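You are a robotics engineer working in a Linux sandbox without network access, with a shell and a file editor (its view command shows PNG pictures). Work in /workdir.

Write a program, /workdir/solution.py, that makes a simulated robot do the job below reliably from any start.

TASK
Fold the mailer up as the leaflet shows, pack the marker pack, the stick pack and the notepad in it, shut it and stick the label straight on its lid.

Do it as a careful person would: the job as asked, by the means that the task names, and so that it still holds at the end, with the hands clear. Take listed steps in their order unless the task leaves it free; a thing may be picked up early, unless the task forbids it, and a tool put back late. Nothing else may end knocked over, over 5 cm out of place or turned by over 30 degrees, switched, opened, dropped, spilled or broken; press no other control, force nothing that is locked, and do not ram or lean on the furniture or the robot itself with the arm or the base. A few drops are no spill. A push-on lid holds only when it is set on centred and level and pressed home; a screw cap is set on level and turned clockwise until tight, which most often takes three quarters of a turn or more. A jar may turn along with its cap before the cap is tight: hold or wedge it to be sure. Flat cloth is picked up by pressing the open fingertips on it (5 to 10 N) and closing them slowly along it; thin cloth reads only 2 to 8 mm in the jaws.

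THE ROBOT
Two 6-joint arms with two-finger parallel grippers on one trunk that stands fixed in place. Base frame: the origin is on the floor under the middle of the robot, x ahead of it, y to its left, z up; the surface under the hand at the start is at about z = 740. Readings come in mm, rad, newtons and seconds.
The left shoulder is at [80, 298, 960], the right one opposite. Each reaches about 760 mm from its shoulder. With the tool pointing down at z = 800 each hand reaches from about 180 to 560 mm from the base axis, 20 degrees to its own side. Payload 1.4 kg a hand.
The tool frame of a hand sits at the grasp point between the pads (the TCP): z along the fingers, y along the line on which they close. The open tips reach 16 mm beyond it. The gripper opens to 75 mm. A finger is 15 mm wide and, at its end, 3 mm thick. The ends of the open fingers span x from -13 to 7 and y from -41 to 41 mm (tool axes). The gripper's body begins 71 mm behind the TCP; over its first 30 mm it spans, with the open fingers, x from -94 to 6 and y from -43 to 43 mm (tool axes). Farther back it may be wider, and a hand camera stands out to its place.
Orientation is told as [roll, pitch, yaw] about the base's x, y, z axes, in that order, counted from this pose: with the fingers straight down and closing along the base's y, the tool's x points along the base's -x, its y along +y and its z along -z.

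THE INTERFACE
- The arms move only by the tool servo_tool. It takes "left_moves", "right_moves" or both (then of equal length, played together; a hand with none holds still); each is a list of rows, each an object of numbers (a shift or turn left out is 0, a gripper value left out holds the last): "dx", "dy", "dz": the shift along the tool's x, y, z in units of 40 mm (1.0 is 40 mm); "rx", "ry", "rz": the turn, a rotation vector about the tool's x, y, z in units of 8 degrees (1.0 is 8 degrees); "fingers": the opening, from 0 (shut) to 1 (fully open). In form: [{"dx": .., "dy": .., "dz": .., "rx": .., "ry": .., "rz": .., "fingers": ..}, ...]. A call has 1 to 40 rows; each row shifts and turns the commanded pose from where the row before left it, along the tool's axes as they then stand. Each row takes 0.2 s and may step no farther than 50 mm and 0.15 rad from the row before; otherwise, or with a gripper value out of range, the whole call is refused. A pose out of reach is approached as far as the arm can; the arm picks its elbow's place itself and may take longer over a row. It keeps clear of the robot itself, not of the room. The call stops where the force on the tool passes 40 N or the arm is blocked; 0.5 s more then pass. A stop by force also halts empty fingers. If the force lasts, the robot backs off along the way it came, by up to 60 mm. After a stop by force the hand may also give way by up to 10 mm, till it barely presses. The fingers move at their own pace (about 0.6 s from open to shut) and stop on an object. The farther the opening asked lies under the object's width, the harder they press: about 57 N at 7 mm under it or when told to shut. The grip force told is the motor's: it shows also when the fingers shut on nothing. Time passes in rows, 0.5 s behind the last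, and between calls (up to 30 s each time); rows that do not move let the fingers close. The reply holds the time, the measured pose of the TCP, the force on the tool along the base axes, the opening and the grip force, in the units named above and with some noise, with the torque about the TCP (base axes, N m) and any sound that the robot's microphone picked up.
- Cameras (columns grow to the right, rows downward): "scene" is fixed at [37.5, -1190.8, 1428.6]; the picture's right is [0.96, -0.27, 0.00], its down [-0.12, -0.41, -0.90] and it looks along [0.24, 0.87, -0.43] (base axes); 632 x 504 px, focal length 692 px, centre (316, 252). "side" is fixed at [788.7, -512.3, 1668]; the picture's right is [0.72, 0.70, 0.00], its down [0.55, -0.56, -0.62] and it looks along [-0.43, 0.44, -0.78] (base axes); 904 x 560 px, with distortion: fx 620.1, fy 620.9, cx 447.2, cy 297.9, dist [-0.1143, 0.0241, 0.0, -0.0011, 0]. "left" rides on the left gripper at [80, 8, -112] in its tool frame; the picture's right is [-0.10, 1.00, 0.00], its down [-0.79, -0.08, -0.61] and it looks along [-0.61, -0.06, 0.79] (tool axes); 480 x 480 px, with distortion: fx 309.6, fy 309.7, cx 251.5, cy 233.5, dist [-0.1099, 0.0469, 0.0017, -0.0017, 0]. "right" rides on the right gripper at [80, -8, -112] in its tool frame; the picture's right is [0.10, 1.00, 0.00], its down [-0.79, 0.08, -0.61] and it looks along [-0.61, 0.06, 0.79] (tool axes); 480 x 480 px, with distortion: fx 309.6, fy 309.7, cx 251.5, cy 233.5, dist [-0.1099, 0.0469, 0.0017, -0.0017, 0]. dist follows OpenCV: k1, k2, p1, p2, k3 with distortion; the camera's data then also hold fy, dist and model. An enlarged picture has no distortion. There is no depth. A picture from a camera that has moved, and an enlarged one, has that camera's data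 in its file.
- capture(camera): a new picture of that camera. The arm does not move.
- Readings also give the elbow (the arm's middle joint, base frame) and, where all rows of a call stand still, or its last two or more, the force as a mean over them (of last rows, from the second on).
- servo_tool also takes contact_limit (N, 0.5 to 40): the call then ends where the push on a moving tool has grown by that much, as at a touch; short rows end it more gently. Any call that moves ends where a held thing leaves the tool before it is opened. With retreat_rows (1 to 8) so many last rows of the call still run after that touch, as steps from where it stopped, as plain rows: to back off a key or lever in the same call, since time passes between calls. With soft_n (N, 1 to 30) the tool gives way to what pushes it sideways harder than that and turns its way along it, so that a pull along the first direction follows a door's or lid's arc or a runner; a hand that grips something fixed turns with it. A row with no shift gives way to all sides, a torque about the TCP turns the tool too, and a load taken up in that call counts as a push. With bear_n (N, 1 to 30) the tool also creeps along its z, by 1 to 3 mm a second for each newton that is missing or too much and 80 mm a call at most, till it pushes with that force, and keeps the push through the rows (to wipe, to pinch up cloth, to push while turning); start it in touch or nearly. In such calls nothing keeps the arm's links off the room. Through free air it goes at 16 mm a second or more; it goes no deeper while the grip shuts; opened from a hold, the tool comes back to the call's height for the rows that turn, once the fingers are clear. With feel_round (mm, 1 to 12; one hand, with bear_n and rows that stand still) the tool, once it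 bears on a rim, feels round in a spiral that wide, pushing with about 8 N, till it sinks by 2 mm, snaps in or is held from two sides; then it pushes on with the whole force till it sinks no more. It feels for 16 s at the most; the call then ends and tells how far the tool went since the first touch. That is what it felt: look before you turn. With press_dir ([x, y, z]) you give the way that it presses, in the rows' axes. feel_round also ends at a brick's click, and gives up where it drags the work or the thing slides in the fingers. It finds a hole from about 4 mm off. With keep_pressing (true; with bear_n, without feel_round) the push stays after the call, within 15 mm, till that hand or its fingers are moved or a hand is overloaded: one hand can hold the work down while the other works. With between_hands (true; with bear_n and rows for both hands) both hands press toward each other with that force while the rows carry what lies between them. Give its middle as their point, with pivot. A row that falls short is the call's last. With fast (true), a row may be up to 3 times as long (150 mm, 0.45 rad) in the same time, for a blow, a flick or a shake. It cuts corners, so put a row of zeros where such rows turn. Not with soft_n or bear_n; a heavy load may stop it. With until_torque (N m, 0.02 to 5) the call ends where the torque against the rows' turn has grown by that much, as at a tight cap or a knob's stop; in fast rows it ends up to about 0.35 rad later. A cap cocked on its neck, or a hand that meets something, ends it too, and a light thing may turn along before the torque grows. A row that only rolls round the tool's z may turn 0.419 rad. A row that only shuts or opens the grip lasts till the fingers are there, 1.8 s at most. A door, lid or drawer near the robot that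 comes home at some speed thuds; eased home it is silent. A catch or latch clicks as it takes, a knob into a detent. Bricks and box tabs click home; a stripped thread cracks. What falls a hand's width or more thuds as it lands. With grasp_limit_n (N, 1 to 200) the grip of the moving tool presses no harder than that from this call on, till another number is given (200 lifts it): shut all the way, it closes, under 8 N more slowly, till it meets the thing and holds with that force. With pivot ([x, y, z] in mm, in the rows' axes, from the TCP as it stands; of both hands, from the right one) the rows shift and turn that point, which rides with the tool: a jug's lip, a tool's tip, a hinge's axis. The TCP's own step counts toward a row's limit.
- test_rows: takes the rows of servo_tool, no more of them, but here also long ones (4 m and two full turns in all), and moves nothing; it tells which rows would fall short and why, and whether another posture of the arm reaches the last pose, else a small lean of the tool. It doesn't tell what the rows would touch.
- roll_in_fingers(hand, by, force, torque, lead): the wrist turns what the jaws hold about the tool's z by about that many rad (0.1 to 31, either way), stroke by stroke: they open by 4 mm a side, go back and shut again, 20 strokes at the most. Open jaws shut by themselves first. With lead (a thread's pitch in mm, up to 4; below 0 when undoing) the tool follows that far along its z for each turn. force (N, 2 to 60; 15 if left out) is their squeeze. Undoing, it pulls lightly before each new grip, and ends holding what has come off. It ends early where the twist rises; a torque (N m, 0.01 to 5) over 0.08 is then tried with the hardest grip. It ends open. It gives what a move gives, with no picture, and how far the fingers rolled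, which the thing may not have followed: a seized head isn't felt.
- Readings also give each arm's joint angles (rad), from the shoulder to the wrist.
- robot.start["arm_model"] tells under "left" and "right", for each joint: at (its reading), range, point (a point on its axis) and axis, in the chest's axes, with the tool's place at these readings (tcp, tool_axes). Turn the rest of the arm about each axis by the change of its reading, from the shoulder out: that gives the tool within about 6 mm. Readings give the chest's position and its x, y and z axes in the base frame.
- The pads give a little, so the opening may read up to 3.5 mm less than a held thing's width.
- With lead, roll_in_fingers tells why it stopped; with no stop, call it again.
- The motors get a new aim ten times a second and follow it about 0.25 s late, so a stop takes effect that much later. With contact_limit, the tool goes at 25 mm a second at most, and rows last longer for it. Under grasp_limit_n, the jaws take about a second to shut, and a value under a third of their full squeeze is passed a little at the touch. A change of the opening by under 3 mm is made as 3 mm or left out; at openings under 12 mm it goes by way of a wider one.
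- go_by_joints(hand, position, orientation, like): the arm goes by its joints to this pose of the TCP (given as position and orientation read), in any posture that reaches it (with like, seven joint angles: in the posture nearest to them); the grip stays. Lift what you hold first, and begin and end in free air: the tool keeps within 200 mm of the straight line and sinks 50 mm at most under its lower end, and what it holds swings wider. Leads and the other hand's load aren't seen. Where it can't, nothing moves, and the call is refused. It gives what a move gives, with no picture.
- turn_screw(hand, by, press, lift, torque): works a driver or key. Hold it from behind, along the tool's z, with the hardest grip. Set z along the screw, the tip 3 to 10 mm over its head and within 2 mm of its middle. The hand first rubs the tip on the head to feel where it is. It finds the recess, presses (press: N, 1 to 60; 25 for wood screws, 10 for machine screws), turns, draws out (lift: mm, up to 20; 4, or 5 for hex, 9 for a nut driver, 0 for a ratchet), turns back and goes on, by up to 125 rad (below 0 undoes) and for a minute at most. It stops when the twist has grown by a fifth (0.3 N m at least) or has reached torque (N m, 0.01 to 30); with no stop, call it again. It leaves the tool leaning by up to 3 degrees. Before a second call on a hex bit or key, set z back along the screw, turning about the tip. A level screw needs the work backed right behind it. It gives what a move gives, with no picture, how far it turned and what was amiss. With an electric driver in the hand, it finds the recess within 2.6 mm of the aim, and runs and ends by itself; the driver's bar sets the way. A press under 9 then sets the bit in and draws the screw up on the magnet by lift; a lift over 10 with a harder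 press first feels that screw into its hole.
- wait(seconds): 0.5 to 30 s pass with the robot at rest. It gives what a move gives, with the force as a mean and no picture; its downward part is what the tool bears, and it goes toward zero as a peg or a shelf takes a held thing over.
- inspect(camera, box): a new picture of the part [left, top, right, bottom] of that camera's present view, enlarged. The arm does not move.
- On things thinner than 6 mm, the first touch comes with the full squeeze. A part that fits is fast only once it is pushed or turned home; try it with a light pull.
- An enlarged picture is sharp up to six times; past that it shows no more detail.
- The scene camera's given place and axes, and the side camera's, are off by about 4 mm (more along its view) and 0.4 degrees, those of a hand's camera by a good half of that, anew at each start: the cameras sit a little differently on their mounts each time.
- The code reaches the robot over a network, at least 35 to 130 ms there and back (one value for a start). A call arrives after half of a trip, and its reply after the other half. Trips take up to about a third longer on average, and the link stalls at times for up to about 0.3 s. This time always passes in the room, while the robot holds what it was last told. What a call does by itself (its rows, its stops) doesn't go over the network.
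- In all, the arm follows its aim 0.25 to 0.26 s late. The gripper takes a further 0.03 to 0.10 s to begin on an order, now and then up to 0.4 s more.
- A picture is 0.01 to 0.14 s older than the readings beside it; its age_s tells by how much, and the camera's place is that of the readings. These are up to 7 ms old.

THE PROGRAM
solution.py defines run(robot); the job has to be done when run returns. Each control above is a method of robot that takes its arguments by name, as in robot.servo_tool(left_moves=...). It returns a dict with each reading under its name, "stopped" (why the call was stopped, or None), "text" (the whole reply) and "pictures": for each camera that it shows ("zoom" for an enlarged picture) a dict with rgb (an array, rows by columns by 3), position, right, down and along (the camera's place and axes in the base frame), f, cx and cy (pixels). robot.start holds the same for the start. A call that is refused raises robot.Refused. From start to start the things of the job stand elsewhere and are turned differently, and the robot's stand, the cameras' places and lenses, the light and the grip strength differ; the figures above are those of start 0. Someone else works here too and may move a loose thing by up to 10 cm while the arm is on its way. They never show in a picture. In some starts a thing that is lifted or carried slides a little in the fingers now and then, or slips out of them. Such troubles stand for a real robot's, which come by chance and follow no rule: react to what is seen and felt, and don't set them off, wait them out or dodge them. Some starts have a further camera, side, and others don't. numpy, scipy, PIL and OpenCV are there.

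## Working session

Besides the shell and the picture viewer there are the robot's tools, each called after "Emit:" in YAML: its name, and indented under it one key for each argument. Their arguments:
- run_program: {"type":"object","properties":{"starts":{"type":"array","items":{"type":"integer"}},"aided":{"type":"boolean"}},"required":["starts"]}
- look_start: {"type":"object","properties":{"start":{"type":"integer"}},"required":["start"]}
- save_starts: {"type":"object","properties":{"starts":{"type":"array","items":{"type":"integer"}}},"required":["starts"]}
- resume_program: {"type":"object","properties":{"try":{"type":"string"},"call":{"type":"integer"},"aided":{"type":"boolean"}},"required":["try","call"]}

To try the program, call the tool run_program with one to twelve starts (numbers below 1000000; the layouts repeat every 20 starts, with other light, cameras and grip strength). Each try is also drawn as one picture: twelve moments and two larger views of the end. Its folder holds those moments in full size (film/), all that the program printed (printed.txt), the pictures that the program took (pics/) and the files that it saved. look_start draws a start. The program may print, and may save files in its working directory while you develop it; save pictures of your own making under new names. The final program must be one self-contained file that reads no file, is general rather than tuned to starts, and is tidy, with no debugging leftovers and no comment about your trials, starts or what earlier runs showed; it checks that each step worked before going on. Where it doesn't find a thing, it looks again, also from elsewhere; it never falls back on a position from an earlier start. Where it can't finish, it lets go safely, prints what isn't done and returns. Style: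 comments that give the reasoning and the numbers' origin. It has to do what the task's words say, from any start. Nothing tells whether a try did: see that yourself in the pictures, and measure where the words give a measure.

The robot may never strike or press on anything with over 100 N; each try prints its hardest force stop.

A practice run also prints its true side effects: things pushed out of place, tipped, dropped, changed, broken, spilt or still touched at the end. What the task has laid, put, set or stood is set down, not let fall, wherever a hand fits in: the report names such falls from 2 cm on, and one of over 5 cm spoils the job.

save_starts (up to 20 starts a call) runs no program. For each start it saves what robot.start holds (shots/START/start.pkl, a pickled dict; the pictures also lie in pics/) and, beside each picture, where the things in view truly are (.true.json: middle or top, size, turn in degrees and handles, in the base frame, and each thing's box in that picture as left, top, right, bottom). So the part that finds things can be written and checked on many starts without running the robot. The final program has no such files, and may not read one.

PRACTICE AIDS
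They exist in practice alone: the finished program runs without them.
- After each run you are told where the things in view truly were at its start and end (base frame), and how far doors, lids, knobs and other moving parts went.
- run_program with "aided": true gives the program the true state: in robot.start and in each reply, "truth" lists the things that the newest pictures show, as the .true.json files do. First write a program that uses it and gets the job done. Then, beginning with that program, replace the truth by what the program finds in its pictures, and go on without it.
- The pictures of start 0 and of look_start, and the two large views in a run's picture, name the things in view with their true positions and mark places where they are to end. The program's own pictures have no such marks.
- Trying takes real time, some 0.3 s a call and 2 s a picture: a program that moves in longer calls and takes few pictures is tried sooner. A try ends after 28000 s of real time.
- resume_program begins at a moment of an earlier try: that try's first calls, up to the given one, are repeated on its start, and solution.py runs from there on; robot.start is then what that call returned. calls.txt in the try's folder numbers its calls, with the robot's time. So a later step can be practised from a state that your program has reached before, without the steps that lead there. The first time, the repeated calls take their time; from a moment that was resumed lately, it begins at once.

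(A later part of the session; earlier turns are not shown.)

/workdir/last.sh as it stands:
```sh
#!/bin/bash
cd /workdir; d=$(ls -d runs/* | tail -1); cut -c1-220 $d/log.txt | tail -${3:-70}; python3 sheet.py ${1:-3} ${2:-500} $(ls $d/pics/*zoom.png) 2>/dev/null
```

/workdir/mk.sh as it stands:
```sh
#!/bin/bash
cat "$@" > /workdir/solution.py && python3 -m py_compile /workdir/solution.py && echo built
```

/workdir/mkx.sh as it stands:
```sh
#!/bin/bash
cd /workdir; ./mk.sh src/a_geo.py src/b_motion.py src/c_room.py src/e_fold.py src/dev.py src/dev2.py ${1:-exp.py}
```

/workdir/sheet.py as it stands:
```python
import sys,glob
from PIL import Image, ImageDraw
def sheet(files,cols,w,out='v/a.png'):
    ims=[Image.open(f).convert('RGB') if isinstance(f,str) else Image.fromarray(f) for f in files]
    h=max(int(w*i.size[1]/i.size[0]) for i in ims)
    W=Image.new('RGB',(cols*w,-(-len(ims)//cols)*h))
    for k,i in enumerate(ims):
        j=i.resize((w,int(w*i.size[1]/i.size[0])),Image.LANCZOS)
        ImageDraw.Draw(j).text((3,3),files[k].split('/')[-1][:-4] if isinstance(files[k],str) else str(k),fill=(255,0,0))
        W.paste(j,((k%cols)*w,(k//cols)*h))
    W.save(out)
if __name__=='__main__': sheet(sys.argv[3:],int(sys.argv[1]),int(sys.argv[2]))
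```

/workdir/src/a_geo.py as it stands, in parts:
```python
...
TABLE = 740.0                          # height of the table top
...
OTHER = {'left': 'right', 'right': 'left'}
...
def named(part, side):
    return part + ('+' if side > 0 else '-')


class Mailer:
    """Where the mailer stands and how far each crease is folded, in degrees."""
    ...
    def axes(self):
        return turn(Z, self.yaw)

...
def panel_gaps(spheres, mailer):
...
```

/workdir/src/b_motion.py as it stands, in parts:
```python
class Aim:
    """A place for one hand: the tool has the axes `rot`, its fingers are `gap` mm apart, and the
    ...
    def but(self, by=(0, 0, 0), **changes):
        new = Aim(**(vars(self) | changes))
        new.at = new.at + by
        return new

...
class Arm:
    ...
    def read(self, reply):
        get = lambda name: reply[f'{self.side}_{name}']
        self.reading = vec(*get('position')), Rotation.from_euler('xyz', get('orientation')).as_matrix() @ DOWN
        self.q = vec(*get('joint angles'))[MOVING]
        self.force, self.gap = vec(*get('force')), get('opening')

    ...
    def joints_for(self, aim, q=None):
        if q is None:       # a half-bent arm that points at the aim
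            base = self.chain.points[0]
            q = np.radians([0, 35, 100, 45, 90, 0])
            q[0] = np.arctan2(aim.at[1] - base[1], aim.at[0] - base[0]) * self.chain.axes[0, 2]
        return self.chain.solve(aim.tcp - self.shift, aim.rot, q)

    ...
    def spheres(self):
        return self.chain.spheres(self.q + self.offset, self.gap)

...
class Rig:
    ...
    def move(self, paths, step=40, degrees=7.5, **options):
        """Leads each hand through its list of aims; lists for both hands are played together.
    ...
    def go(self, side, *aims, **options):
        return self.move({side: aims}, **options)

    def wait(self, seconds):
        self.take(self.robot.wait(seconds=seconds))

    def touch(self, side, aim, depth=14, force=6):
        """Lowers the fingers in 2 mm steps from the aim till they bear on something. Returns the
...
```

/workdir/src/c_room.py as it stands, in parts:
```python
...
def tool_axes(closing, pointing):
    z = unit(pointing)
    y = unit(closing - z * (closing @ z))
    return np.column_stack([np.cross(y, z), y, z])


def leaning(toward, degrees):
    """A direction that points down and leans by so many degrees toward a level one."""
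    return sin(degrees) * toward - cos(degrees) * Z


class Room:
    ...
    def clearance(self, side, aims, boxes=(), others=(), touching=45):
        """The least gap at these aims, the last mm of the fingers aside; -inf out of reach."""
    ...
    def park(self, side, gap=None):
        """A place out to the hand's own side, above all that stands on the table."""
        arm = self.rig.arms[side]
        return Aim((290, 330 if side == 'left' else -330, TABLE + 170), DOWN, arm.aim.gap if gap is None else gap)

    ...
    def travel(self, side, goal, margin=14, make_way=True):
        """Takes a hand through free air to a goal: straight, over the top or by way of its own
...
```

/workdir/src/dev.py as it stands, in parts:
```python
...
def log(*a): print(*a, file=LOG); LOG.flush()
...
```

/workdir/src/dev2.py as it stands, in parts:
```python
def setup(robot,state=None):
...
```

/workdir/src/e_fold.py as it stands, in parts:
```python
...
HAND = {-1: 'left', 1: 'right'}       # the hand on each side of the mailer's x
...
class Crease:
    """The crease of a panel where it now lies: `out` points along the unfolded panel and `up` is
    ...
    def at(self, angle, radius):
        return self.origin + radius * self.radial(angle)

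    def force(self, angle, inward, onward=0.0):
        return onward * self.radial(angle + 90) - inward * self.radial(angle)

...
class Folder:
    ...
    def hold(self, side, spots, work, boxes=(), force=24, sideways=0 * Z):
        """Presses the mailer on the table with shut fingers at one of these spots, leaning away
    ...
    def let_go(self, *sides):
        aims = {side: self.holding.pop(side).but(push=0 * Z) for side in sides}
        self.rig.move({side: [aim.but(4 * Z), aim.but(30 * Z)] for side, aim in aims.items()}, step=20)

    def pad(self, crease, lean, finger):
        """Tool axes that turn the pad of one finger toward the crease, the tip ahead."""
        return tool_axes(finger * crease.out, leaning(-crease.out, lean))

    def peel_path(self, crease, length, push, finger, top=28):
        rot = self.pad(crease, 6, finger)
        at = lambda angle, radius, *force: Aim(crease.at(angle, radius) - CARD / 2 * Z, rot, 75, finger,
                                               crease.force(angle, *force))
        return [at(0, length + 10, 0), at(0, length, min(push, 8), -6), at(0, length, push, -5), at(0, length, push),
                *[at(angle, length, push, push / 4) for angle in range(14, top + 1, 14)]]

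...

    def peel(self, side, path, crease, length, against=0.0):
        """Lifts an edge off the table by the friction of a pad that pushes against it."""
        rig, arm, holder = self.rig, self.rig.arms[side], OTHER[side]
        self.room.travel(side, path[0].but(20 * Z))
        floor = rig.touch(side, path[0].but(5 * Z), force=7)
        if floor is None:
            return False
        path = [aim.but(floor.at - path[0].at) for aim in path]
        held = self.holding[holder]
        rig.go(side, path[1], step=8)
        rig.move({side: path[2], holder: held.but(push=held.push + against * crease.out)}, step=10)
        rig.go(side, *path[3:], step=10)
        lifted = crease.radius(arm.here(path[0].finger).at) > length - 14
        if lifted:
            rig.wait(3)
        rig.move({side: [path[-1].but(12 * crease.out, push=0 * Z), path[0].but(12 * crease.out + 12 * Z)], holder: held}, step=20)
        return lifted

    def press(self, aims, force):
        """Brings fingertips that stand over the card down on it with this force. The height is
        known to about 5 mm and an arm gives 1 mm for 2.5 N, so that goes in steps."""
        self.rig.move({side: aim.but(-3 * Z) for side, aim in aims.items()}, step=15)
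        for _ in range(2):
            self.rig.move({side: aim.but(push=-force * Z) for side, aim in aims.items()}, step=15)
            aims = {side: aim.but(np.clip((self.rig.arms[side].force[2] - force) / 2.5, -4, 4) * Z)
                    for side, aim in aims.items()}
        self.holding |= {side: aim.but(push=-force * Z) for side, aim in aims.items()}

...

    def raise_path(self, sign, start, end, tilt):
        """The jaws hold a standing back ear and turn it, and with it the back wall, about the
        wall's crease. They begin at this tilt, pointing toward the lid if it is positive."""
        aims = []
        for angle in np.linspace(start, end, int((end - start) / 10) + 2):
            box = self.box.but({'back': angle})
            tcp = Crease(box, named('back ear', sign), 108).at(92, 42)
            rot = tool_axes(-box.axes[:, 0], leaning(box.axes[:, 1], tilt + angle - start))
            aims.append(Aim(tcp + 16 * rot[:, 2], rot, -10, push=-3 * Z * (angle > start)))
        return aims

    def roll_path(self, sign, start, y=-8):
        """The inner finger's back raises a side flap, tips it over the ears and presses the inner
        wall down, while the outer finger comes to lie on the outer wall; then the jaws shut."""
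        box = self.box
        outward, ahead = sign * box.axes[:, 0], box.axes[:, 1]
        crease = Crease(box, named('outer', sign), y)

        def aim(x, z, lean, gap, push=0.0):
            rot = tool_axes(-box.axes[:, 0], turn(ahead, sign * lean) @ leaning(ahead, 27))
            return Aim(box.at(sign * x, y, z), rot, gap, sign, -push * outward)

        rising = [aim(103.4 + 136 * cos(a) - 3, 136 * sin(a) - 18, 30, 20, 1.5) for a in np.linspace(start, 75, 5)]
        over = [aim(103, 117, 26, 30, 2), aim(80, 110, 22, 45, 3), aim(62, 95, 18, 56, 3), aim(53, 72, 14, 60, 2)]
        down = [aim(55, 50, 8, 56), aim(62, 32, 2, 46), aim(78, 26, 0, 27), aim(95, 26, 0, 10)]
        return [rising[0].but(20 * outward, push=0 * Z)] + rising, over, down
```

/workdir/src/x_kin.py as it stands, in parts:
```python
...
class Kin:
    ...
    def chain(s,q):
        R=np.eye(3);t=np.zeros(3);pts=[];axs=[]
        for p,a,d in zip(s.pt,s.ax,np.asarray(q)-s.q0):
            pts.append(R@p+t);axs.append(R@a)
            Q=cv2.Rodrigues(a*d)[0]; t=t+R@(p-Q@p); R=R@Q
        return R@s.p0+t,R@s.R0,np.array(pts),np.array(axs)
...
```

```bash
cd /workdir && cat exp.py off.py && ls runs | tail -8 && cat runs/032_start19/log.txt | cut -c1-200 | head -80; ls start0/pics shots/19 pics | head -40
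```

```text
def run(robot):
    rig,room,F,look,save=setup(robot,'030_start19/state_d'); T=rig.robot.box; L,R='left','right'
    for sg in (1,-1):
        side=HAND[sg]; name=named('outer',sg); box=look(); c=Crease(box,name,0)
        p=F.peel_path(c,136,5,-sg,56)
        F.hold(OTHER[side],[(-40*sg,0)],p,force=20); log('room',F.held_room)
        ok=F.peel(side,p,c,136); log('peel',ok); F.let_go(OTHER[side]); look(True); room.travel(side,room.park(side))
    room.travel(R,room.park(R)); look(True); save('e')
    for k in range(5):
        box=look(); a=box.folds['back']; end=min(91,a+45); p=F.raise_path(1,a,end,0 if end<91 else max(0,42-(end-a)))
        if k==0: room.travel(R,p[0].but(50*Z,gap=36))
        rig.go(R,p[0].but(gap=36),step=20); rig.go(R,p[0],grasp_limit_n=20)
        rig.go(R,*p[1:],step=15)
        if end==91: break
        rig.wait(5); rig.go(R,p[-1].but(gap=36,push=0*Z))
    F.holding[R]=p[-1].but(push=-18*Z); rig.go(R,F.holding[R],step=15); box=look(True); save('f')
import pickle,sys,os,types
for f in ('a_geo','b_motion','c_room','e_fold'): exec(open(f'/workdir/src/{f}.py').read())
exec(open('/workdir/src/dev.py').read().replace("open('log.txt', 'w')","sys.stdout"))
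START=pickle.load(open('/workdir/shots/19/start.pkl','rb'))
rig=Rig(types.SimpleNamespace(start=START)); room=Room(rig); F=Folder(rig,room)
025_start19
026_start19
027_start19
028_start19
029_start19
030_start19
031_start19
032_start19
#120  l(-42,-4,31) e(-2,-4,3) F(0,-1,2) o0    > at=(406,-12,-95,0) front=80 frontE+=92 backE+=92 frontE-=89 backE-=90 wing-=1
#121  l(-41,-3,4) e(-1,-3,4) F(1,1,5) o0    > 
#122  l(-42,-4,1) e(-2,-4,-2) F(-1,-2,19) o0    > 
#123  l(-42,-4,1) e(-2,-4,-1) F(0,-1,18) o0    > 
room 25.0
#124  r(248,0,22) e(-1,0,2) F(1,-4,1) o75    > 
#132 touch right -0.9
#133  r(241,-8,-1) e(1,-8,0) F(4,-3,2) o75    > 
#134  r(238,-8,-1) e(-2,-8,0) F(3,0,3) o75 l(-42,-4,1) e(-2,-4,-1) F(-1,-2,20) o0    > 
#135  r(167,1,110) e(-12,1,-2) F(1,-2,-1) o75    > 
#137  r(263,-11,16) e(1,-11,5) F(1,0,1) o75 l(-42,-4,1) e(-2,-4,-1) F(-1,-1,21) o0    > 
peel True
#138  l(-40,0,27) e(0,0,-5) F(1,0,-2) o0    > 
#139 snap > 
#140  r(324,-90,171) e(-3,-3,1) F(-1,-1,-2) o75    > 
#141  l(-330,-144,167) e(0,1,-3) F(0,3,0) o0    > 
#142  r(43,-5,31) e(3,-5,3) F(-1,0,2) o7    > 
#143  r(44,-5,4) e(4,-5,4) F(0,-1,2) o0    > 
#144  r(45,-5,2) e(5,-5,-1) F(-2,2,19) o0    > 
#145  r(45,-5,2) e(5,-5,-1) F(1,-3,19) o0    > 
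room 24.633064295032895
#146  l(-251,-3,21) e(-2,-3,1) F(-1,-4,1) o75    > 
#152 touch left 0.0
#153  l(-245,-1,0) e(-6,-1,0) F(-7,4,5) o75    > 
#154  l(-245,-1,0) e(-6,-1,0) F(-7,4,6) o75 r(45,-6,2) e(5,-6,-1) F(2,-2,20) o0    > 
#155  l(-164,3,108) e(16,4,-5) F(-1,-2,-2) o75    > at=(407,-12,-95,0) outer-=1
#157  l(-260,-3,15) e(1,-2,3) F(0,-2,2) o75 r(45,-7,2) e(5,-6,-1) F(1,-1,20) o0    > 
peel True
#158  r(42,-3,30) e(2,-2,-2) F(0,1,-2) o0    > 
#159 snap > 
#160  l(-328,-141,168) e(2,6,-2) F(-1,4,1) o75    > 
#161  r(326,-95,172) e(-1,-6,2) F(0,3,0) o0    > 
#162 snap > 
=== saved e at call 162: [407,-12,-95] front=80 frontE+=92 backE+=92 frontE-=89 backE-=90 wing-=1
#163  r(102,114,78) e(3,6,1) F(3,-4,0) o36    > 
#164  r(106,101,32) e(7,-7,4) F(0,-1,2) o36    > 
#165  r(99,104,28) e(6,-4,0) F(-3,8,1) o2    > at=(404,-20,-94,0)
#166  r(96,98,39) e(8,-21,-12) F(-1,2,0) o3    > at=(361,-23,-93,0) back=21 backE+=94
#168  r(92,110,48) e(4,-7,-3) F(1,0,-1) o36    > at=(363,-23,-93,4) front=79 back=4 backE+=92
#169  r(100,112,32) e(1,7,1) F(1,-4,0) o36    > 
#170  r(98,104,33) e(2,-2,3) F(-1,1,1) o2    > at=(362,-26,-93,4)
#171  r(95,80,48) e(4,-9,-3) F(1,3,2) o3    > at=(344,-32,-92,0) back=34 backE+=94 outer+=1
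#173  r(94,85,49) e(4,-7,-2) F(-1,2,-1) o36    > at=(342,-32,-92,4) back=10 lid=-2 backE+=92 outer+=0
#174  r(100,105,35) e(1,6,1) F(2,-4,1) o36    > at=(343,-32,-92,9)
#175  r(98,98,37) e(2,-2,3) F(0,0,2) o2    > at=(342,-35,-92,9)
#176  r(96,75,48) e(4,-10,-2) F(0,0,4) o3    > at=(321,-42,-90,0) back=35 backE+=94 outer+=1
#178  r(94,74,50) e(2,-6,0) F(1,-1,0) o36    > at=(323,-43,-89,12) back=12 lid=0 backE+=92 outer+=0
#179  r(103,88,37) e(2,5,1) F(1,-3,1) o36    > at=(333,-45,-86,13) back=13
#180  r(97,82,38) e(3,-2,2) F(0,-5,0) o2    > at=(337,-47,-89,13)
#181  r(95,55,41) e(4,-19,-8) F(-1,0,2) o3    > at=(308,-55,-86,0) back=40 backE+=94
#183  r(92,65,49) e(1,-7,-1) F(1,0,-2) o36    > at=(311,-55,-86,17) back=16 backE+=92
#184  r(99,92,40) e(0,5,2) F(2,-3,1) o36    > at=(317,-56,-85,17) back=17
#185  r(96,84,41) e(1,-3,3) F(1,-1,1) o2    > at=(319,-58,-86,17)
#186  r(96,56,45) e(2,-14,-4) F(0,0,5) o3    > at=(298,-64,-84,0) back=40 backE+=94 outer+=1
#188  r(94,62,49) e(1,-7,0) F(0,1,0) o36    > at=(299,-64,-84,17) back=17 backE+=92 outer+=0
#189  r(106,25,25) e(13,-46,-24) F(1,0,2) o21    > at=(298,-65,-84,12)
#190 snap > 
=== saved f at call 190: [298,-65,-84 t12] front=79 back=17 frontE+=92 backE+=92 frontE-=89 backE-=90 wing-=1
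pics:

shots/19:
pics
start.pkl

start0/pics:
000_left.json
000_left.png
000_right.json
000_right.png
000_scene.json
000_scene.png
000_side.json
000_side.png
```

View /workdir/start0/pics/000_side.png

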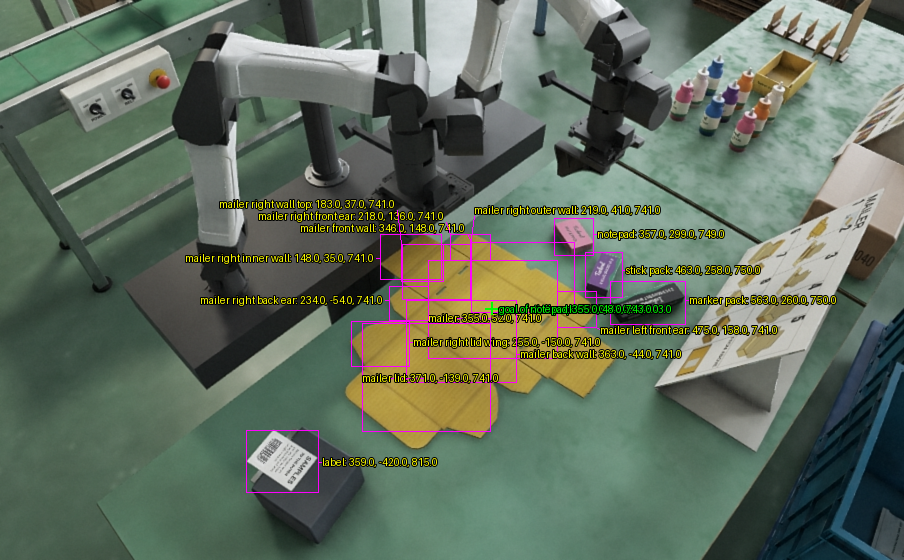

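```bash
cd /workdir && python3 - <<'E'
import re
s=open('src/e_fold.py').read()
a=s.index("    def peel(self"); b=s.index("    def press(self")
s=s[:a]+'''    def curl_path(self, crease, finger):
        """Peels a side flap, which curls at its three creases, and pushes it upright."""
        def aim(out, up, lean, push):
            return Aim(crease.origin + out * crease.out + up * Z, self.pad(crease, lean, finger), 75, finger, -push * crease.out)
        return self.peel_path(crease, 136, 9, finger, 14) + [
            aim(118, 56, 10, 7), aim(95, 72, 18, 4), aim(65, 80, 18, 3), aim(35, 84, 12, 2.5), aim(12, 86, 6, 2)]

    def peel(self, side, path, crease, against=0.0, seconds=3):
        """Lifts an edge off the table by the friction of a pad that pushes against it."""
        rig, holder = self.rig, OTHER[side]
        self.room.travel(side, path[0].but(20 * Z))
        floor = rig.touch(side, path[0].but(5 * Z), force=7)
        if floor is None:
            return
        path = [aim.but(floor.at - path[0].at) for aim in path]
        held = self.holding[holder]
        rig.go(side, path[1], step=8)
        rig.move({side: path[2], holder: held.but(push=held.push + against * crease.out)}, step=10)
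        rig.move({side: path[3:], holder: [held.but(push=held.push + against * crease.out * (aim.push @ crease.out) / (path[2].push @ crease.out)) for aim in path[3:]]}, step=10)
        rig.wait(seconds)
        clear = path[-1].but(12 * crease.out, push=0 * Z)
        rig.move({side: [clear, clear.but(at=path[0].at + 12 * crease.out + max(12, 0.6 * (clear.at[2] - TABLE)) * Z)], holder: held}, step=20)

'''+s[b:]
a=s.index("    def raise_path(self"); b=s.index("    def roll_path(self")
s=s[:a]+'''    def raise_path(self, sign):
        """The jaws hold a standing back ear and turn it, and with it the back wall, about the
        wall's crease. The tool tilts along as far as its camera lets it; from there on the ear
        turns between the pads, pressed down in front of the crease."""
        aims = []
        for angle in [*range(0, 90, 10), 91]:
            box = self.box.but({'back': angle})
            tcp = Crease(box, named('back ear', sign), 96).at(92, 47)
            rot = tool_axes(-box.axes[:, 0], leaning(box.axes[:, 1], np.interp(angle, (0, 45), (0, 36))))
            push = np.interp(angle, (0, 10, 45, 60, 91), (0, 3, 4, 5, 0)) * box.axes[:, 1] + np.interp(angle, (40, 60, 91), (0, 8, 14)) * Z
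            aims.append(Aim(tcp + 16 * rot[:, 2], rot, -10, push=-push))
        return aims

'''+s[b:]
open('src/e_fold.py','w').write(s)
E
cat > exp.py <<'E'
def run(robot):
    rig,room,F,look,save=setup(robot,'030_start19/state_d'); T=rig.robot.box; L,R='left','right'
    box=look(); c=Crease(box,'outer-',0); p=F.curl_path(c,1)
    F.hold(R,[(20,0),(50,0)],p,force=24); log('room',F.held_room)
    F.peel(L,p,c,4,8); F.let_go(R); box=look(True); save('e')
    p=F.raise_path(1); states=[box.but({'back':a}) for a in (45,70,92)]
    log('clear',[round(room.clearance(R,[a],[box.but({'back':k})],touching=90)) for a,k in zip(p,[*range(0,90,10),91])])
    room.travel(R,room.park(R))
    F.hold(L,[(-20,-10),(-50,-10)],p,states,force=26); log('room',F.held_room)
    room.travel(R,p[0].but(40*Z,gap=36))
    rig.go(R,p[0].but(gap=36),step=20); rig.go(R,p[0],grasp_limit_n=12)
    for k in range(1,10,2): rig.go(R,*p[k:k+2],step=12)
    F.holding[R]=p[-1].but(push=-20*Z); rig.go(R,F.holding[R],step=15,grasp_limit_n=30); box=look(True); save('f')
E
./mkx.sh && python3 -c "import solution"
```

```text
built
```

Emit:
resume_program:
  try: "030_start19"
  call: 119
  aided: true

```text
start 19: the program ran to its end; ended at 311 s after 33 calls; force stops 0; side effects: wj mailer is still touched; wj mailer right back ear is still touched; picture: runs/033_start19/film.png
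truly, at the start (base frame, mm): mailer middle [441.0, 41.0, 741.0], turned -94.0 degrees; marker pack middle [404.0, 420.0, 750.0], turned 45.0 degrees; mailer inside top [445.0, 41.0, 743.0], turned -94.0 degrees; stick pack middle [544.0, 448.0, 750.0], turned 0.0 degrees; notepad middle [583.0, 337.0, 749.0], turned 23.0 degrees; label middle [503.0, -336.0, 815.0], turned -74.0 degrees; mailer right front ear middle [337.0, -81.0, 741.0], turned to -0.0 degrees (shut 90.0, open 0.0); mailer front wall middle [345.0, 48.0, 741.0], turned to 0.0 degrees (shut 90.0, open 0.0); mailer right outer wall middle [432.0, -95.0, 741.0], turned to 0.0 degrees (shut 90.0, open 0.0); mailer right wall top middle [429.0, -131.0, 741.0], turned to 0.0 degrees (shut 90.0, open 0.0); mailer right inner wall middle [427.0, -166.0, 741.0], turned to 0.0 degrees (shut 90.0, open 0.0); mailer left front ear middle [355.0, 176.0, 741.0], turned to -0.0 degrees (shut 90.0, open 0.0); mailer right back ear middle [527.0, -94.0, 741.0], turned to 0.0 degrees (shut 90.0, open 0.0); mailer back wall middle [538.0, 34.0, 741.0], turned to -0.0 degrees (shut 90.0, open 0.0); mailer left outer wall middle [451.0, 177.0, 741.0], turned to 0.0 degrees (shut 90.0, open 0.0); mailer left wall top middle [453.0, 212.0, 741.0], turned to 0.0 degrees (shut 90.0, open 0.0)
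truly, at the end (base frame, mm): mailer middle [400.0, -14.0, 741.0], turned -99.0 degrees; marker pack middle [404.0, 420.0, 750.0], turned 45.0 degrees; mailer inside top [404.0, -15.0, 743.0], turned -99.0 degrees; stick pack middle [544.0, 448.0, 750.0], turned 0.0 degrees; notepad middle [583.0, 337.0, 749.0], turned 23.0 degrees; label middle [503.0, -336.0, 815.0], turned -74.0 degrees; mailer right back ear middle [451.0, -121.0, 784.0], turned to 92.9 degrees (shut 90.0, open 0.0); mailer left front ear middle [375.0, 91.0, 777.0], turned to 89.3 degrees (shut 90.0, open 0.0); mailer front wall middle [331.0, -3.0, 773.0], turned to 79.9 degrees (shut 90.0, open 0.0); mailer right outer wall middle [380.0, -148.0, 742.0], turned to 0.0 degrees (shut 90.0, open 0.0); mailer left outer wall middle [421.0, 120.0, 742.0], turned to 0.0 degrees (shut 90.0, open 0.0); mailer right front ear middle [345.0, -106.0, 777.0], turned to 91.6 degrees (shut 90.0, open 0.0); mailer left back ear middle [481.0, 75.0, 784.0], turned to 90.1 degrees (shut 90.0, open 0.0); mailer right wall top middle [374.0, -184.0, 742.0], turned to 0.2 degrees (shut 90.0, open 0.0); mailer back wall middle [487.0, -27.0, 764.0], turned to 44.5 degrees (shut 90.0, open 0.0); mailer right lid wing middle [537.0, -153.0, 832.0], turned to 0.2 degrees (shut 90.0, open 0.0)
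truly, parts that move: mailer right front ear turns from 90 (shut) to 0 (open) degrees: -0 at the start, -0 to 91.6 on the way, 91.6 at the end; mailer front wall turns from 90 (shut) to 0 (open) degrees: 0 at the start, 0 to 80 on the way, 79.9 at the end; mailer right outer wall turns from 90 (shut) to 0 (open) degrees: 0 at the start, 0 to 0 on the way, 0 at the end; mailer right wall top turns from 90 (shut) to 0 (open) degrees: 0 at the start, 0 to 0.2 on the way, 0.2 at the end; mailer right inner wall turns from 90 (shut) to 0 (open) degrees: 0 at the start, 0 to 0 on the way, -0 at the end; mailer left front ear turns from 90 (shut) to 0 (open) degrees: -0 at the start, -0 to 89.3 on the way, 89.3 at the end; mailer right back ear turns from 90 (shut) to 0 (open) degrees: 0 at the start, 0 to 93.5 on the way, 92.9 at the end; mailer back wall turns from 90 (shut) to 0 (open) degrees: -0 at the start, -0 to 44.5 on the way, 44.5 at the end
```

```bash
cd /workdir && ./last.sh 2 600
```

```text
#120  r(56,-4,34) e(6,-4,6) F(-1,0,2) o0    > at=(406,-12,-95,0) front=80 frontE+=92 backE+=92 frontE-=89 backE-=90 wing-=1
#121  r(56,-5,6) e(6,-5,6) F(1,0,4) o0    > 
#122  r(59,-7,2) e(9,-7,-1) F(0,1,24) o0    > 
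#123  r(60,-7,2) e(10,-7,-2) F(0,1,24) o0    > 
room 3.3348799167864325
#124  l(-252,-2,21) e(-3,-2,1) F(0,-4,0) o75    > 
#130 touch left -0.1
#131  l(-233,-1,-1) e(6,-1,-1) F(-7,-3,8) o75    > 
#132  l(-232,-1,0) e(7,-1,0) F(-7,2,4) o75 r(57,-6,3) e(7,-6,0) F(2,1,25) o0    > 
#133  l(-105,2,88) e(10,2,1) F(-2,-5,0) o75 r(58,-5,3) e(8,-5,-1) F(1,-1,25) o0    > top-=10
#135  l(-260,-5,52) e(2,-5,-1) F(0,5,-1) o75 r(59,-7,2) e(9,-7,-2) F(0,1,25) o0    > inner-=-2
#136  r(53,1,32) e(3,1,-1) F(0,0,-3) o0    > 
#137 snap > 
=== saved e at call 137: [406,-12,-95] front=80 frontE+=92 backE+=92 frontE-=89 backE-=90 top-=10 inner-=-2 wing-=1
clear [57, 56, 55, 48, 29, 22, 25, 27, 20, 13]
#138  r(325,-93,173) e(-2,-5,3) F(-1,4,1) o0    > 
#139  l(-51,-13,29) e(-1,-3,1) F(0,-1,2) o28    > 
#140  l(-52,-14,7) e(-2,-4,7) F(-3,-5,15) o9    > 
#141  l(-54,-20,-1) e(-4,-10,-4) F(-1,1,27) o0    > 
#142  l(-54,-19,0) e(-4,-9,-4) F(0,0,28) o0    > 
room 3.7551565646357545
#143  r(99,99,75) e(0,3,2) F(2,-5,0) o36    > 
#144  r(104,90,38) e(5,-6,5) F(1,0,2) o36    > 
#145  r(101,92,33) e(2,-4,1) F(-1,2,0) o3    > backE+=91
#146  r(98,79,38) e(3,-9,-3) F(-2,7,-3) o3    > at=(403,-13,-97,0) back=15 backE+=92
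#147  r(96,69,41) e(4,-7,-4) F(-2,7,-2) o3    > at=(401,-14,-98,0) back=32 backE+=91
#148  r(97,62,38) e(4,1,-2) F(1,10,5) o3    > at=(400,-14,-99,0) back=38 backE+=92
#149  r(97,57,36) e(3,12,8) F(1,7,11) o3    > back=43
#150  r(98,55,33) e(4,17,13) F(3,3,19) o3    > back=44 backE+=94
#151  r(99,54,30) e(5,16,11) F(2,5,23) o2    > backE+=93
#152 snap > 
=== saved f at call 152: [400,-14,-99] front=80 back=44 frontE+=92 backE+=93 frontE-=89 backE-=90 top-=10 inner-=-2 wing-=1
```

View /workdir/v/a.png

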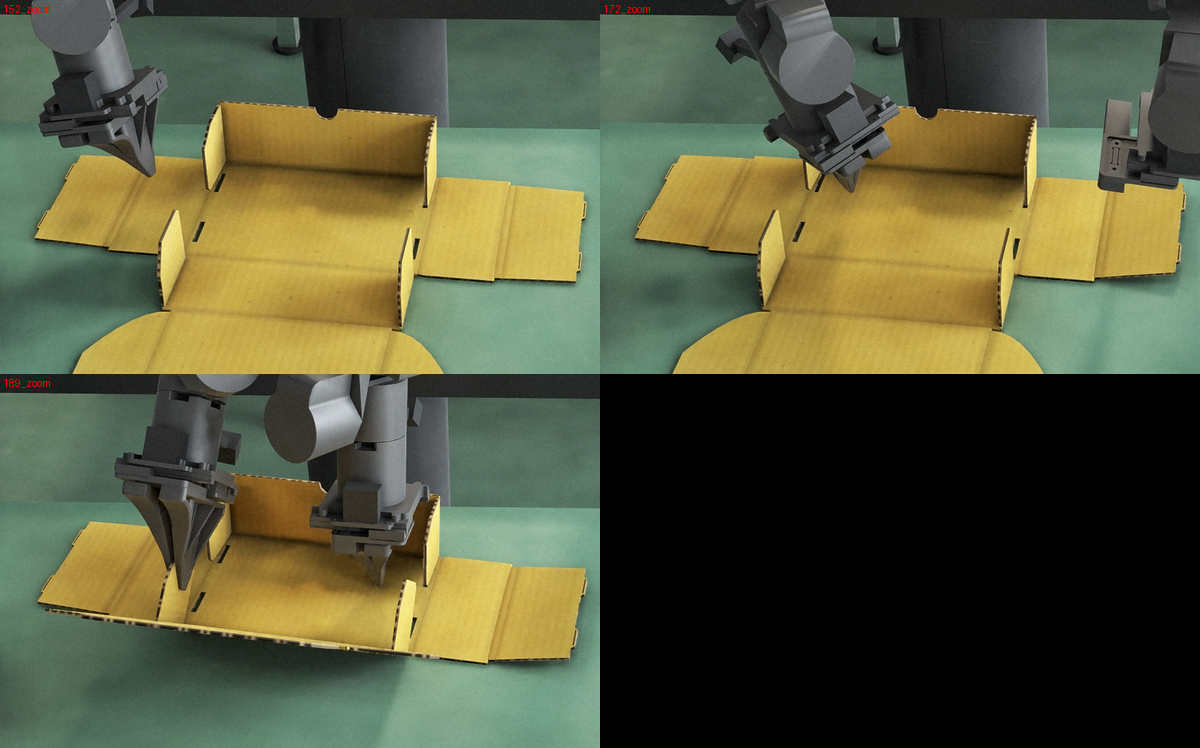

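```bash
cd /workdir && ls runs/032_start19 runs/032_start19/film; grep -n -E "^ *16[4-8]" runs/032_start19/calls.txt | cut -c1-400; cat > t1.py <<'E'
from off import *
room.box=Mailer(407,-12,-95,{'front':80,'front ear+':90,'front ear-':90,'back ear+':92,'back ear-':90})
arm=rig.arms['right']
for t in (-20,-10,0,10,20,30,40,45,50):
    box=room.box.but({'back':max(t,0)}); tcp=Crease(box,'back ear+',108).at(92,42); rot=tool_axes(-box.axes[:,0],leaning(box.axes[:,1],t)); a=Aim(tcp+16*rot[:,2],rot,0)
    q,m=arm.joints_for(a); sp=arm.chain.spheres(q,0); far=sp[(sp[:,:3]-a.at)@a.rot[:,2]<-85]; g=panel_gaps(far,box); k=min(g,key=g.get)
    print(t,np.degrees(q),round(m),k,round(g[k]))
print(np.degrees(arm.chain.limits).T)
E
python3 t1.py
```

```text
runs/032_start19:
calls.txt
film
film.png
log.txt
pics
printed.txt
solution.py
state_e.pkl
state_f.pkl

runs/032_start19/film:
00_249s.png
01_262s.png
02_277s.png
03_277s.png
04_292s.png
05_308s.png
06_325s.png
07_345s.png
08_366s.png
09_366s.png
10_388s.png
11_391s.png
164:164 319.2 s servo_tool
165:165 322.5 s servo_tool
166:166 325.1 s servo_tool
167:167 330.6 s wait
168:168 331.9 s servo_tool
-20 [17.5 88.5  8.3 88.  82.4 21.5] 49 back ear+ 37
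-10 [18.5 86.9  8.3 88.  86.  23.3] 21 back ear+ 44
0 [19.8 70.9 38.1 71.  90.  24.8] 0 back ear+ 52
10 [21.6 54.6 67.1 49.3 94.5 26.3] 0 back ear+ 52
20 [23.8 44.1 86.  32.2 99.5 27.4] 0 back ear+ 52
30 [ 26.4  36.2 101.4  16.1 105.1  27.9] 0 front ear+ 34
40 [ 29.4  30.9 114.6  -0.2 111.3  27.7] 0 front 12
45 [ 31.1  29.3 120.5  -8.8 114.6  27.2] 0 front 2
50 [ 32.8  28.5 126.  -17.8 118.   26.5] 0 front -2
[[-148.  -88.    2.  -88.    2. -118.]
 [ 173.  118.  175.   88.  178.  118.]]
```

```bash
cd /workdir
python3 - <<'E'
s=open('src/e_fold.py').read()
a=s.index("    def curl_path(self"); b=s.index("    def peel(self")
s=s[:a]+'''    def lift_path(self, crease, finger):
        """Wedges the pad under a side flap's peeled edge and pushes the flap upright. It curls on
        the way, so the tip draws in."""
        def aim(angle, radius, lean, push):
            return Aim(crease.at(angle, radius), self.pad(crease, lean, finger), 75, finger, crease.force(angle, push, push))
        return [aim(0.5, 152, 26, 0), aim(0.5, 128, 26, 2), aim(10, 122, 26, 1.5), aim(25, 116, 26, 1), aim(45, 108, 22, 1),
                aim(65, 98, 15, 1), aim(82, 90, 8, 1)]

'''+s[b:]
a=s.index("    def raise_path(self"); b=s.index("    def roll_path(self")
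s=s[:a]+'''    def raise_path(self, sign, start, end, last=37):
        """The jaws hold a standing back ear and turn it, and with it the back wall, about the
        wall's crease. The tool ends at the tilt `last`; past 40 degrees its camera would meet the
        front wall."""
        aims = []
        for angle in np.linspace(start, end, int((end - start) / 8) + 2):
            box = self.box.but({'back': angle})
            tcp = Crease(box, named('back ear', sign), 104).at(92, 42)
            rot = tool_axes(-box.axes[:, 0], leaning(box.axes[:, 1], last + angle - end))
            aims.append(Aim(tcp + 16 * rot[:, 2], rot, -10, push=-4 * Z * (angle > start)))
        return aims

'''+s[b:]
open('src/e_fold.py','w').write(s)
E
cat > exp.py <<'E'
def run(robot):
    rig,room,F,look,save=setup(robot,'030_start19/state_d'); T=rig.robot.box; L,R='left','right'
    box=look(); c=Crease(box,'top-',0); p=F.peel_path(c,70,9,1); w=F.lift_path(Crease(box,'outer-',0),1)
    F.hold(R,[(50,0),(140,0)],p+w,force=24); log('room',F.held_room)
    F.peel(L,p,c,4); box=look(True)
    w=F.lift_path(Crease(box,'outer-',0),1)
    room.travel(L,w[0].but(15*Z)); fl=rig.touch(L,w[0].but(3*Z)); w=[a.but((fl.at[2]-TABLE)*Z) for a in w]
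    rig.go(L,*w[:3],step=12); rig.go(L,*w[3:],step=15); rig.wait(8); look(True)
    rig.go(L,w[-1].but(-60*box.axes[:,0]+50*Z,push=0*Z),step=20)
    F.let_go(R); box=look(True); save('e')
    prev=None
    for sg,end in ((1,27),(-1,56),(1,93)):
        side=HAND[sg]; box=look(); p=F.raise_path(sg,box.folds['back'],end,{27:27,56:29,93:37}[end])
        log('clear',round(room.clearance(side,p[:1],[box],touching=90)),round(room.clearance(side,p[-1:],[box.but({'back':end})],touching=90)))
        room.travel(side,p[0].but(-45*p[0].rot[:,2],gap=36))
        rig.go(side,p[0].but(gap=36),step=20); rig.go(side,p[0],grasp_limit_n=30); F.holding[side]=p[0]
        if prev:
            a=F.holding.pop(prev).but(gap=36,push=0*Z); rig.go(prev,a); rig.go(prev,a.but(-45*a.rot[:,2]),step=20)
        rig.go(side,*p[1:],step=12,degrees=5); F.holding[side]=p[-1]; prev=side
    F.holding[R]=p[-1].but(push=-20*Z); rig.go(R,F.holding[R],step=15); box=look(True); save('f')
E
./mkx.sh && python3 -c "import solution"
```

```text
built
```

Emit:
resume_program:
  try: "030_start19"
  call: 119
  aided: true

```text
start 19: the program crashed; ended at 308 s after 37 calls; force stops 0; side effects: wj mailer right back ear is still touched; picture: runs/034_start19/film.png
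truly, at the start (base frame, mm): mailer middle [441.0, 41.0, 741.0], turned -94.0 degrees; marker pack middle [404.0, 420.0, 750.0], turned 45.0 degrees; mailer inside top [445.0, 41.0, 743.0], turned -94.0 degrees; stick pack middle [544.0, 448.0, 750.0], turned 0.0 degrees; notepad middle [583.0, 337.0, 749.0], turned 23.0 degrees; label middle [503.0, -336.0, 815.0], turned -74.0 degrees; mailer right front ear middle [337.0, -81.0, 741.0], turned to -0.0 degrees (shut 90.0, open 0.0); mailer front wall middle [345.0, 48.0, 741.0], turned to 0.0 degrees (shut 90.0, open 0.0); mailer right outer wall middle [432.0, -95.0, 741.0], turned to 0.0 degrees (shut 90.0, open 0.0); mailer right wall top middle [429.0, -131.0, 741.0], turned to 0.0 degrees (shut 90.0, open 0.0); mailer right inner wall middle [427.0, -166.0, 741.0], turned to 0.0 degrees (shut 90.0, open 0.0); mailer left front ear middle [355.0, 176.0, 741.0], turned to -0.0 degrees (shut 90.0, open 0.0); mailer right back ear middle [527.0, -94.0, 741.0], turned to 0.0 degrees (shut 90.0, open 0.0); mailer back wall middle [538.0, 34.0, 741.0], turned to -0.0 degrees (shut 90.0, open 0.0); mailer left outer wall middle [451.0, 177.0, 741.0], turned to 0.0 degrees (shut 90.0, open 0.0); mailer left wall top middle [453.0, 212.0, 741.0], turned to 0.0 degrees (shut 90.0, open 0.0)
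truly, at the end (base frame, mm): mailer middle [388.0, -21.0, 741.0], turned -94.0 degrees; marker pack middle [404.0, 420.0, 750.0], turned 45.0 degrees; mailer inside top [392.0, -21.0, 743.0], turned -94.0 degrees; stick pack middle [544.0, 448.0, 750.0], turned 0.0 degrees; notepad middle [583.0, 337.0, 749.0], turned 23.0 degrees; label middle [503.0, -336.0, 815.0], turned -74.0 degrees; mailer right back ear middle [463.0, -125.0, 780.0], turned to 92.9 degrees (shut 90.0, open 0.0); mailer right lid wing middle [563.0, -149.0, 791.0], turned to 0.4 degrees (shut 90.0, open 0.0); mailer right outer wall middle [379.0, -157.0, 742.0], turned to 0.0 degrees (shut 90.0, open 0.0); mailer back wall middle [482.0, -27.0, 754.0], turned to 22.9 degrees (shut 90.0, open 0.0); mailer right wall top middle [377.0, -193.0, 742.0], turned to 0.2 degrees (shut 90.0, open 0.0); mailer right front ear middle [340.0, -117.0, 777.0], turned to 91.5 degrees (shut 90.0, open 0.0); mailer lid middle [569.0, -33.0, 791.0], turned to -0.2 degrees (shut 90.0, open 0.0); mailer left back ear middle [476.0, 73.0, 780.0], turned to 90.0 degrees (shut 90.0, open 0.0); mailer left front ear middle [354.0, 82.0, 777.0], turned to 89.2 degrees (shut 90.0, open 0.0); mailer right inner wall middle [375.0, -228.0, 742.0], turned to -0.0 degrees (shut 90.0, open 0.0)
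truly, parts that move: mailer right front ear turns from 90 (shut) to 0 (open) degrees: -0 at the start, -0 to 91.6 on the way, 91.5 at the end; mailer front wall turns from 90 (shut) to 0 (open) degrees: 0 at the start, 0 to 80 on the way, 80 at the end; mailer right outer wall turns from 90 (shut) to 0 (open) degrees: 0 at the start, 0 to 0 on the way, 0 at the end; mailer right wall top turns from 90 (shut) to 0 (open) degrees: 0 at the start, 0 to 0.3 on the way, 0.2 at the end; mailer right inner wall turns from 90 (shut) to 0 (open) degrees: 0 at the start, 0 to 0 on the way, -0 at the end; mailer left front ear turns from 90 (shut) to 0 (open) degrees: -0 at the start, -0 to 89.3 on the way, 89.2 at the end; mailer right back ear turns from 90 (shut) to 0 (open) degrees: 0 at the start, 0 to 92.9 on the way, 92.9 at the end; mailer back wall turns from 90 (shut) to 0 (open) degrees: -0 at the start, -0 to 22.9 on the way, 22.9 at the end
Traceback (most recent call last):
  File "solution.py", line 773, in run
    log('clear',round(room.clearance(side,p[:1],[box],touching=90)),round(room.clearance(side,p[-1:],[box.but({'back':end})],touching=90)))
                ~~~~~^^^^^^^^^^^^^^^^^^^^^^^^^^^^^^^^^^^^^^^^^^^^^^
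OverflowError: cannot convert float infinity to integer
```

```bash
cd /workdir && ./last.sh 2 600
```

```text
#120  r(140,-4,31) e(0,-4,3) F(0,-2,1) o0    > at=(406,-12,-95,0) front=80 frontE+=92 backE+=92 frontE-=89 backE-=90 wing-=1
#121  r(142,-8,5) e(2,-8,5) F(1,1,1) o0    > 
#122  r(145,-9,1) e(5,-9,-2) F(1,-1,19) o0    > 
#123  r(145,-9,0) e(5,-9,-1) F(1,-1,24) o0    > 
room 25.0
#124  l(-252,-2,21) e(-3,-2,1) F(-1,-4,0) o75    > 
#131 touch left 0.0
#132  l(-233,-1,0) e(6,-1,0) F(-6,-3,5) o75    > 
#133  l(-232,-1,0) e(7,-1,0) F(-6,1,5) o75 r(143,-8,1) e(3,-8,0) F(5,-1,24) o0    > 
#134  l(-226,-1,29) e(5,-1,-4) F(-9,1,-1) o75 r(143,-8,1) e(3,-8,0) F(4,0,24) o0    > top-=12 inner-=12
#136  l(-259,-3,22) e(2,-3,3) F(0,-2,3) o75 r(145,-9,1) e(5,-9,0) F(1,-1,24) o0    > top-=0 inner-=0
#137 snap > 
#138  l(-260,1,18) e(-5,1,1) F(-1,0,1) o75    > 
#145 touch left -1.0
#146  l(-219,0,21) e(5,0,0) F(1,2,-2) o75    > 
#147  l(-109,3,90) e(7,3,0) F(-2,-4,0) o75    > 
#149 snap > 
#150  l(-172,0,136) e(4,0,-3) F(0,-1,-1) o75    > 
#151  r(142,-2,31) e(2,-2,0) F(-1,0,-2) o0    > 
#152 snap > 
=== saved e at call 152: [406,-12,-95] front=80 frontE+=92 backE+=92 frontE-=89 backE-=90 wing-=1
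clear 52 39
#153  r(104,99,77) e(5,-5,5) F(1,-1,2) o36    > 
#154  r(103,98,33) e(4,-6,6) F(1,-3,1) o36    > 
#155  r(98,97,31) e(3,-3,3) F(1,-4,1) o2    > at=(409,-16,-95,1)
#156  r(96,87,39) e(6,-17,-4) F(-2,2,6) o2    > at=(388,-21,-94,0) back=23 backE+=93
```

```bash
cd /workdir && python3 - <<'E'
s=open('src/e_fold.py').read()
s=s.replace("for angle in range(14, top + 1, 14)]]","for angle in np.linspace(0, top, int(top / 14) + 1)[1:]]]")
s=s.replace("aims.append(Aim(tcp + 16 * rot[:, 2], rot, -10, push=-4 * Z * (angle > start)))","aims.append(Aim(tcp + 16 * rot[:, 2] + 12 * box.axes[:, 1] * (angle > start), rot, -10, push=-3 * Z * (angle > start)))")
open('src/e_fold.py','w').write(s)
s=open('exp.py').read()
s=s.replace("F.peel_path(c,70,9,1)","F.peel_path(c,70,9,1,50)").replace("((1,27),(-1,56),(1,93))","((1,33),(-1,63),(1,95))").replace("{27:27,56:29,93:37}[end]","min(37,end-box.folds['back']+2) if end<90 else 37").replace("round(room.clearance(side,p[:1],[box],touching=90)),round(room.clearance(side,p[-1:],[box.but({'back':end})],touching=90))","room.clearance(side,p[:1],[box],touching=90),room.clearance(side,p[-1:],[box.but({'back':end})],touching=90)")
s=s.replace("F.peel(L,p,c,4)","F.peel(L,p,c,4,6)")
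open('exp.py','w').write(s)
E
./mkx.sh && python3 -c "import solution"
```

```text
built
```

Emit:
resume_program:
  try: "030_start19"
  call: 119
  aided: true

```text
start 19: the program ran to its end; ended at 336 s after 51 calls; force stops 0; side effects: wj mailer right back ear is still touched; wj mailer lid is still touched; picture: runs/035_start19/film.png
truly, at the start (base frame, mm): mailer middle [441.0, 41.0, 741.0], turned -94.0 degrees; marker pack middle [404.0, 420.0, 750.0], turned 45.0 degrees; mailer inside top [445.0, 41.0, 743.0], turned -94.0 degrees; stick pack middle [544.0, 448.0, 750.0], turned 0.0 degrees; notepad middle [583.0, 337.0, 749.0], turned 23.0 degrees; label middle [503.0, -336.0, 815.0], turned -74.0 degrees; mailer right front ear middle [337.0, -81.0, 741.0], turned to -0.0 degrees (shut 90.0, open 0.0); mailer front wall middle [345.0, 48.0, 741.0], turned to 0.0 degrees (shut 90.0, open 0.0); mailer right outer wall middle [432.0, -95.0, 741.0], turned to 0.0 degrees (shut 90.0, open 0.0); mailer right wall top middle [429.0, -131.0, 741.0], turned to 0.0 degrees (shut 90.0, open 0.0); mailer right inner wall middle [427.0, -166.0, 741.0], turned to 0.0 degrees (shut 90.0, open 0.0); mailer left front ear middle [355.0, 176.0, 741.0], turned to -0.0 degrees (shut 90.0, open 0.0); mailer right back ear middle [527.0, -94.0, 741.0], turned to 0.0 degrees (shut 90.0, open 0.0); mailer back wall middle [538.0, 34.0, 741.0], turned to -0.0 degrees (shut 90.0, open 0.0); mailer left outer wall middle [451.0, 177.0, 741.0], turned to 0.0 degrees (shut 90.0, open 0.0); mailer left wall top middle [453.0, 212.0, 741.0], turned to 0.0 degrees (shut 90.0, open 0.0)
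truly, at the end (base frame, mm): mailer middle [394.0, -18.0, 742.0], turned -92.0 degrees; marker pack middle [404.0, 420.0, 750.0], turned 45.0 degrees; mailer inside top [398.0, -18.0, 743.0], turned -92.0 degrees; stick pack middle [544.0, 448.0, 750.0], turned 0.0 degrees; notepad middle [583.0, 337.0, 749.0], turned 23.0 degrees; label middle [503.0, -336.0, 815.0], turned -74.0 degrees; mailer right back ear middle [426.0, -119.0, 773.0], turned to 90.9 degrees (shut 90.0, open 0.0); mailer left back ear middle [433.0, 80.0, 773.0], turned to 89.9 degrees (shut 90.0, open 0.0); mailer right outer wall middle [389.0, -154.0, 742.0], turned to 0.0 degrees (shut 90.0, open 0.0); mailer right front ear middle [349.0, -115.0, 777.0], turned to 91.5 degrees (shut 90.0, open 0.0); mailer left lid wing middle [472.0, 95.0, 869.0], turned to 1.1 degrees (shut 90.0, open 0.0); mailer right wall top middle [387.0, -190.0, 742.0], turned to 0.2 degrees (shut 90.0, open 0.0); mailer left outer wall middle [399.0, 116.0, 753.0], turned to 20.6 degrees (shut 90.0, open 0.0); mailer left front ear middle [357.0, 84.0, 777.0], turned to 89.2 degrees (shut 90.0, open 0.0); mailer left inner wall middle [401.0, 166.0, 796.0], turned to 38.7 degrees (shut 90.0, open 0.0); mailer left wall top middle [401.0, 149.0, 766.0], turned to 4.8 degrees (shut 90.0, open 0.0)
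truly, parts that move: mailer right front ear turns from 90 (shut) to 0 (open) degrees: -0 at the start, -0 to 91.6 on the way, 91.5 at the end; mailer front wall turns from 90 (shut) to 0 (open) degrees: 0 at the start, 0 to 80 on the way, 80 at the end; mailer right outer wall turns from 90 (shut) to 0 (open) degrees: 0 at the start, 0 to 0.3 on the way, 0 at the end; mailer right wall top turns from 90 (shut) to 0 (open) degrees: 0 at the start, 0 to 0.3 on the way, 0.2 at the end; mailer right inner wall turns from 90 (shut) to 0 (open) degrees: 0 at the start, 0 to 0 on the way, -0 at the end; mailer left front ear turns from 90 (shut) to 0 (open) degrees: -0 at the start, -0 to 89.3 on the way, 89.2 at the end; mailer right back ear turns from 90 (shut) to 0 (open) degrees: 0 at the start, 0 to 93.6 on the way, 90.9 at the end; mailer back wall turns from 90 (shut) to 0 (open) degrees: -0 at the start, -0 to 55.5 on the way, 51.6 at the end
```

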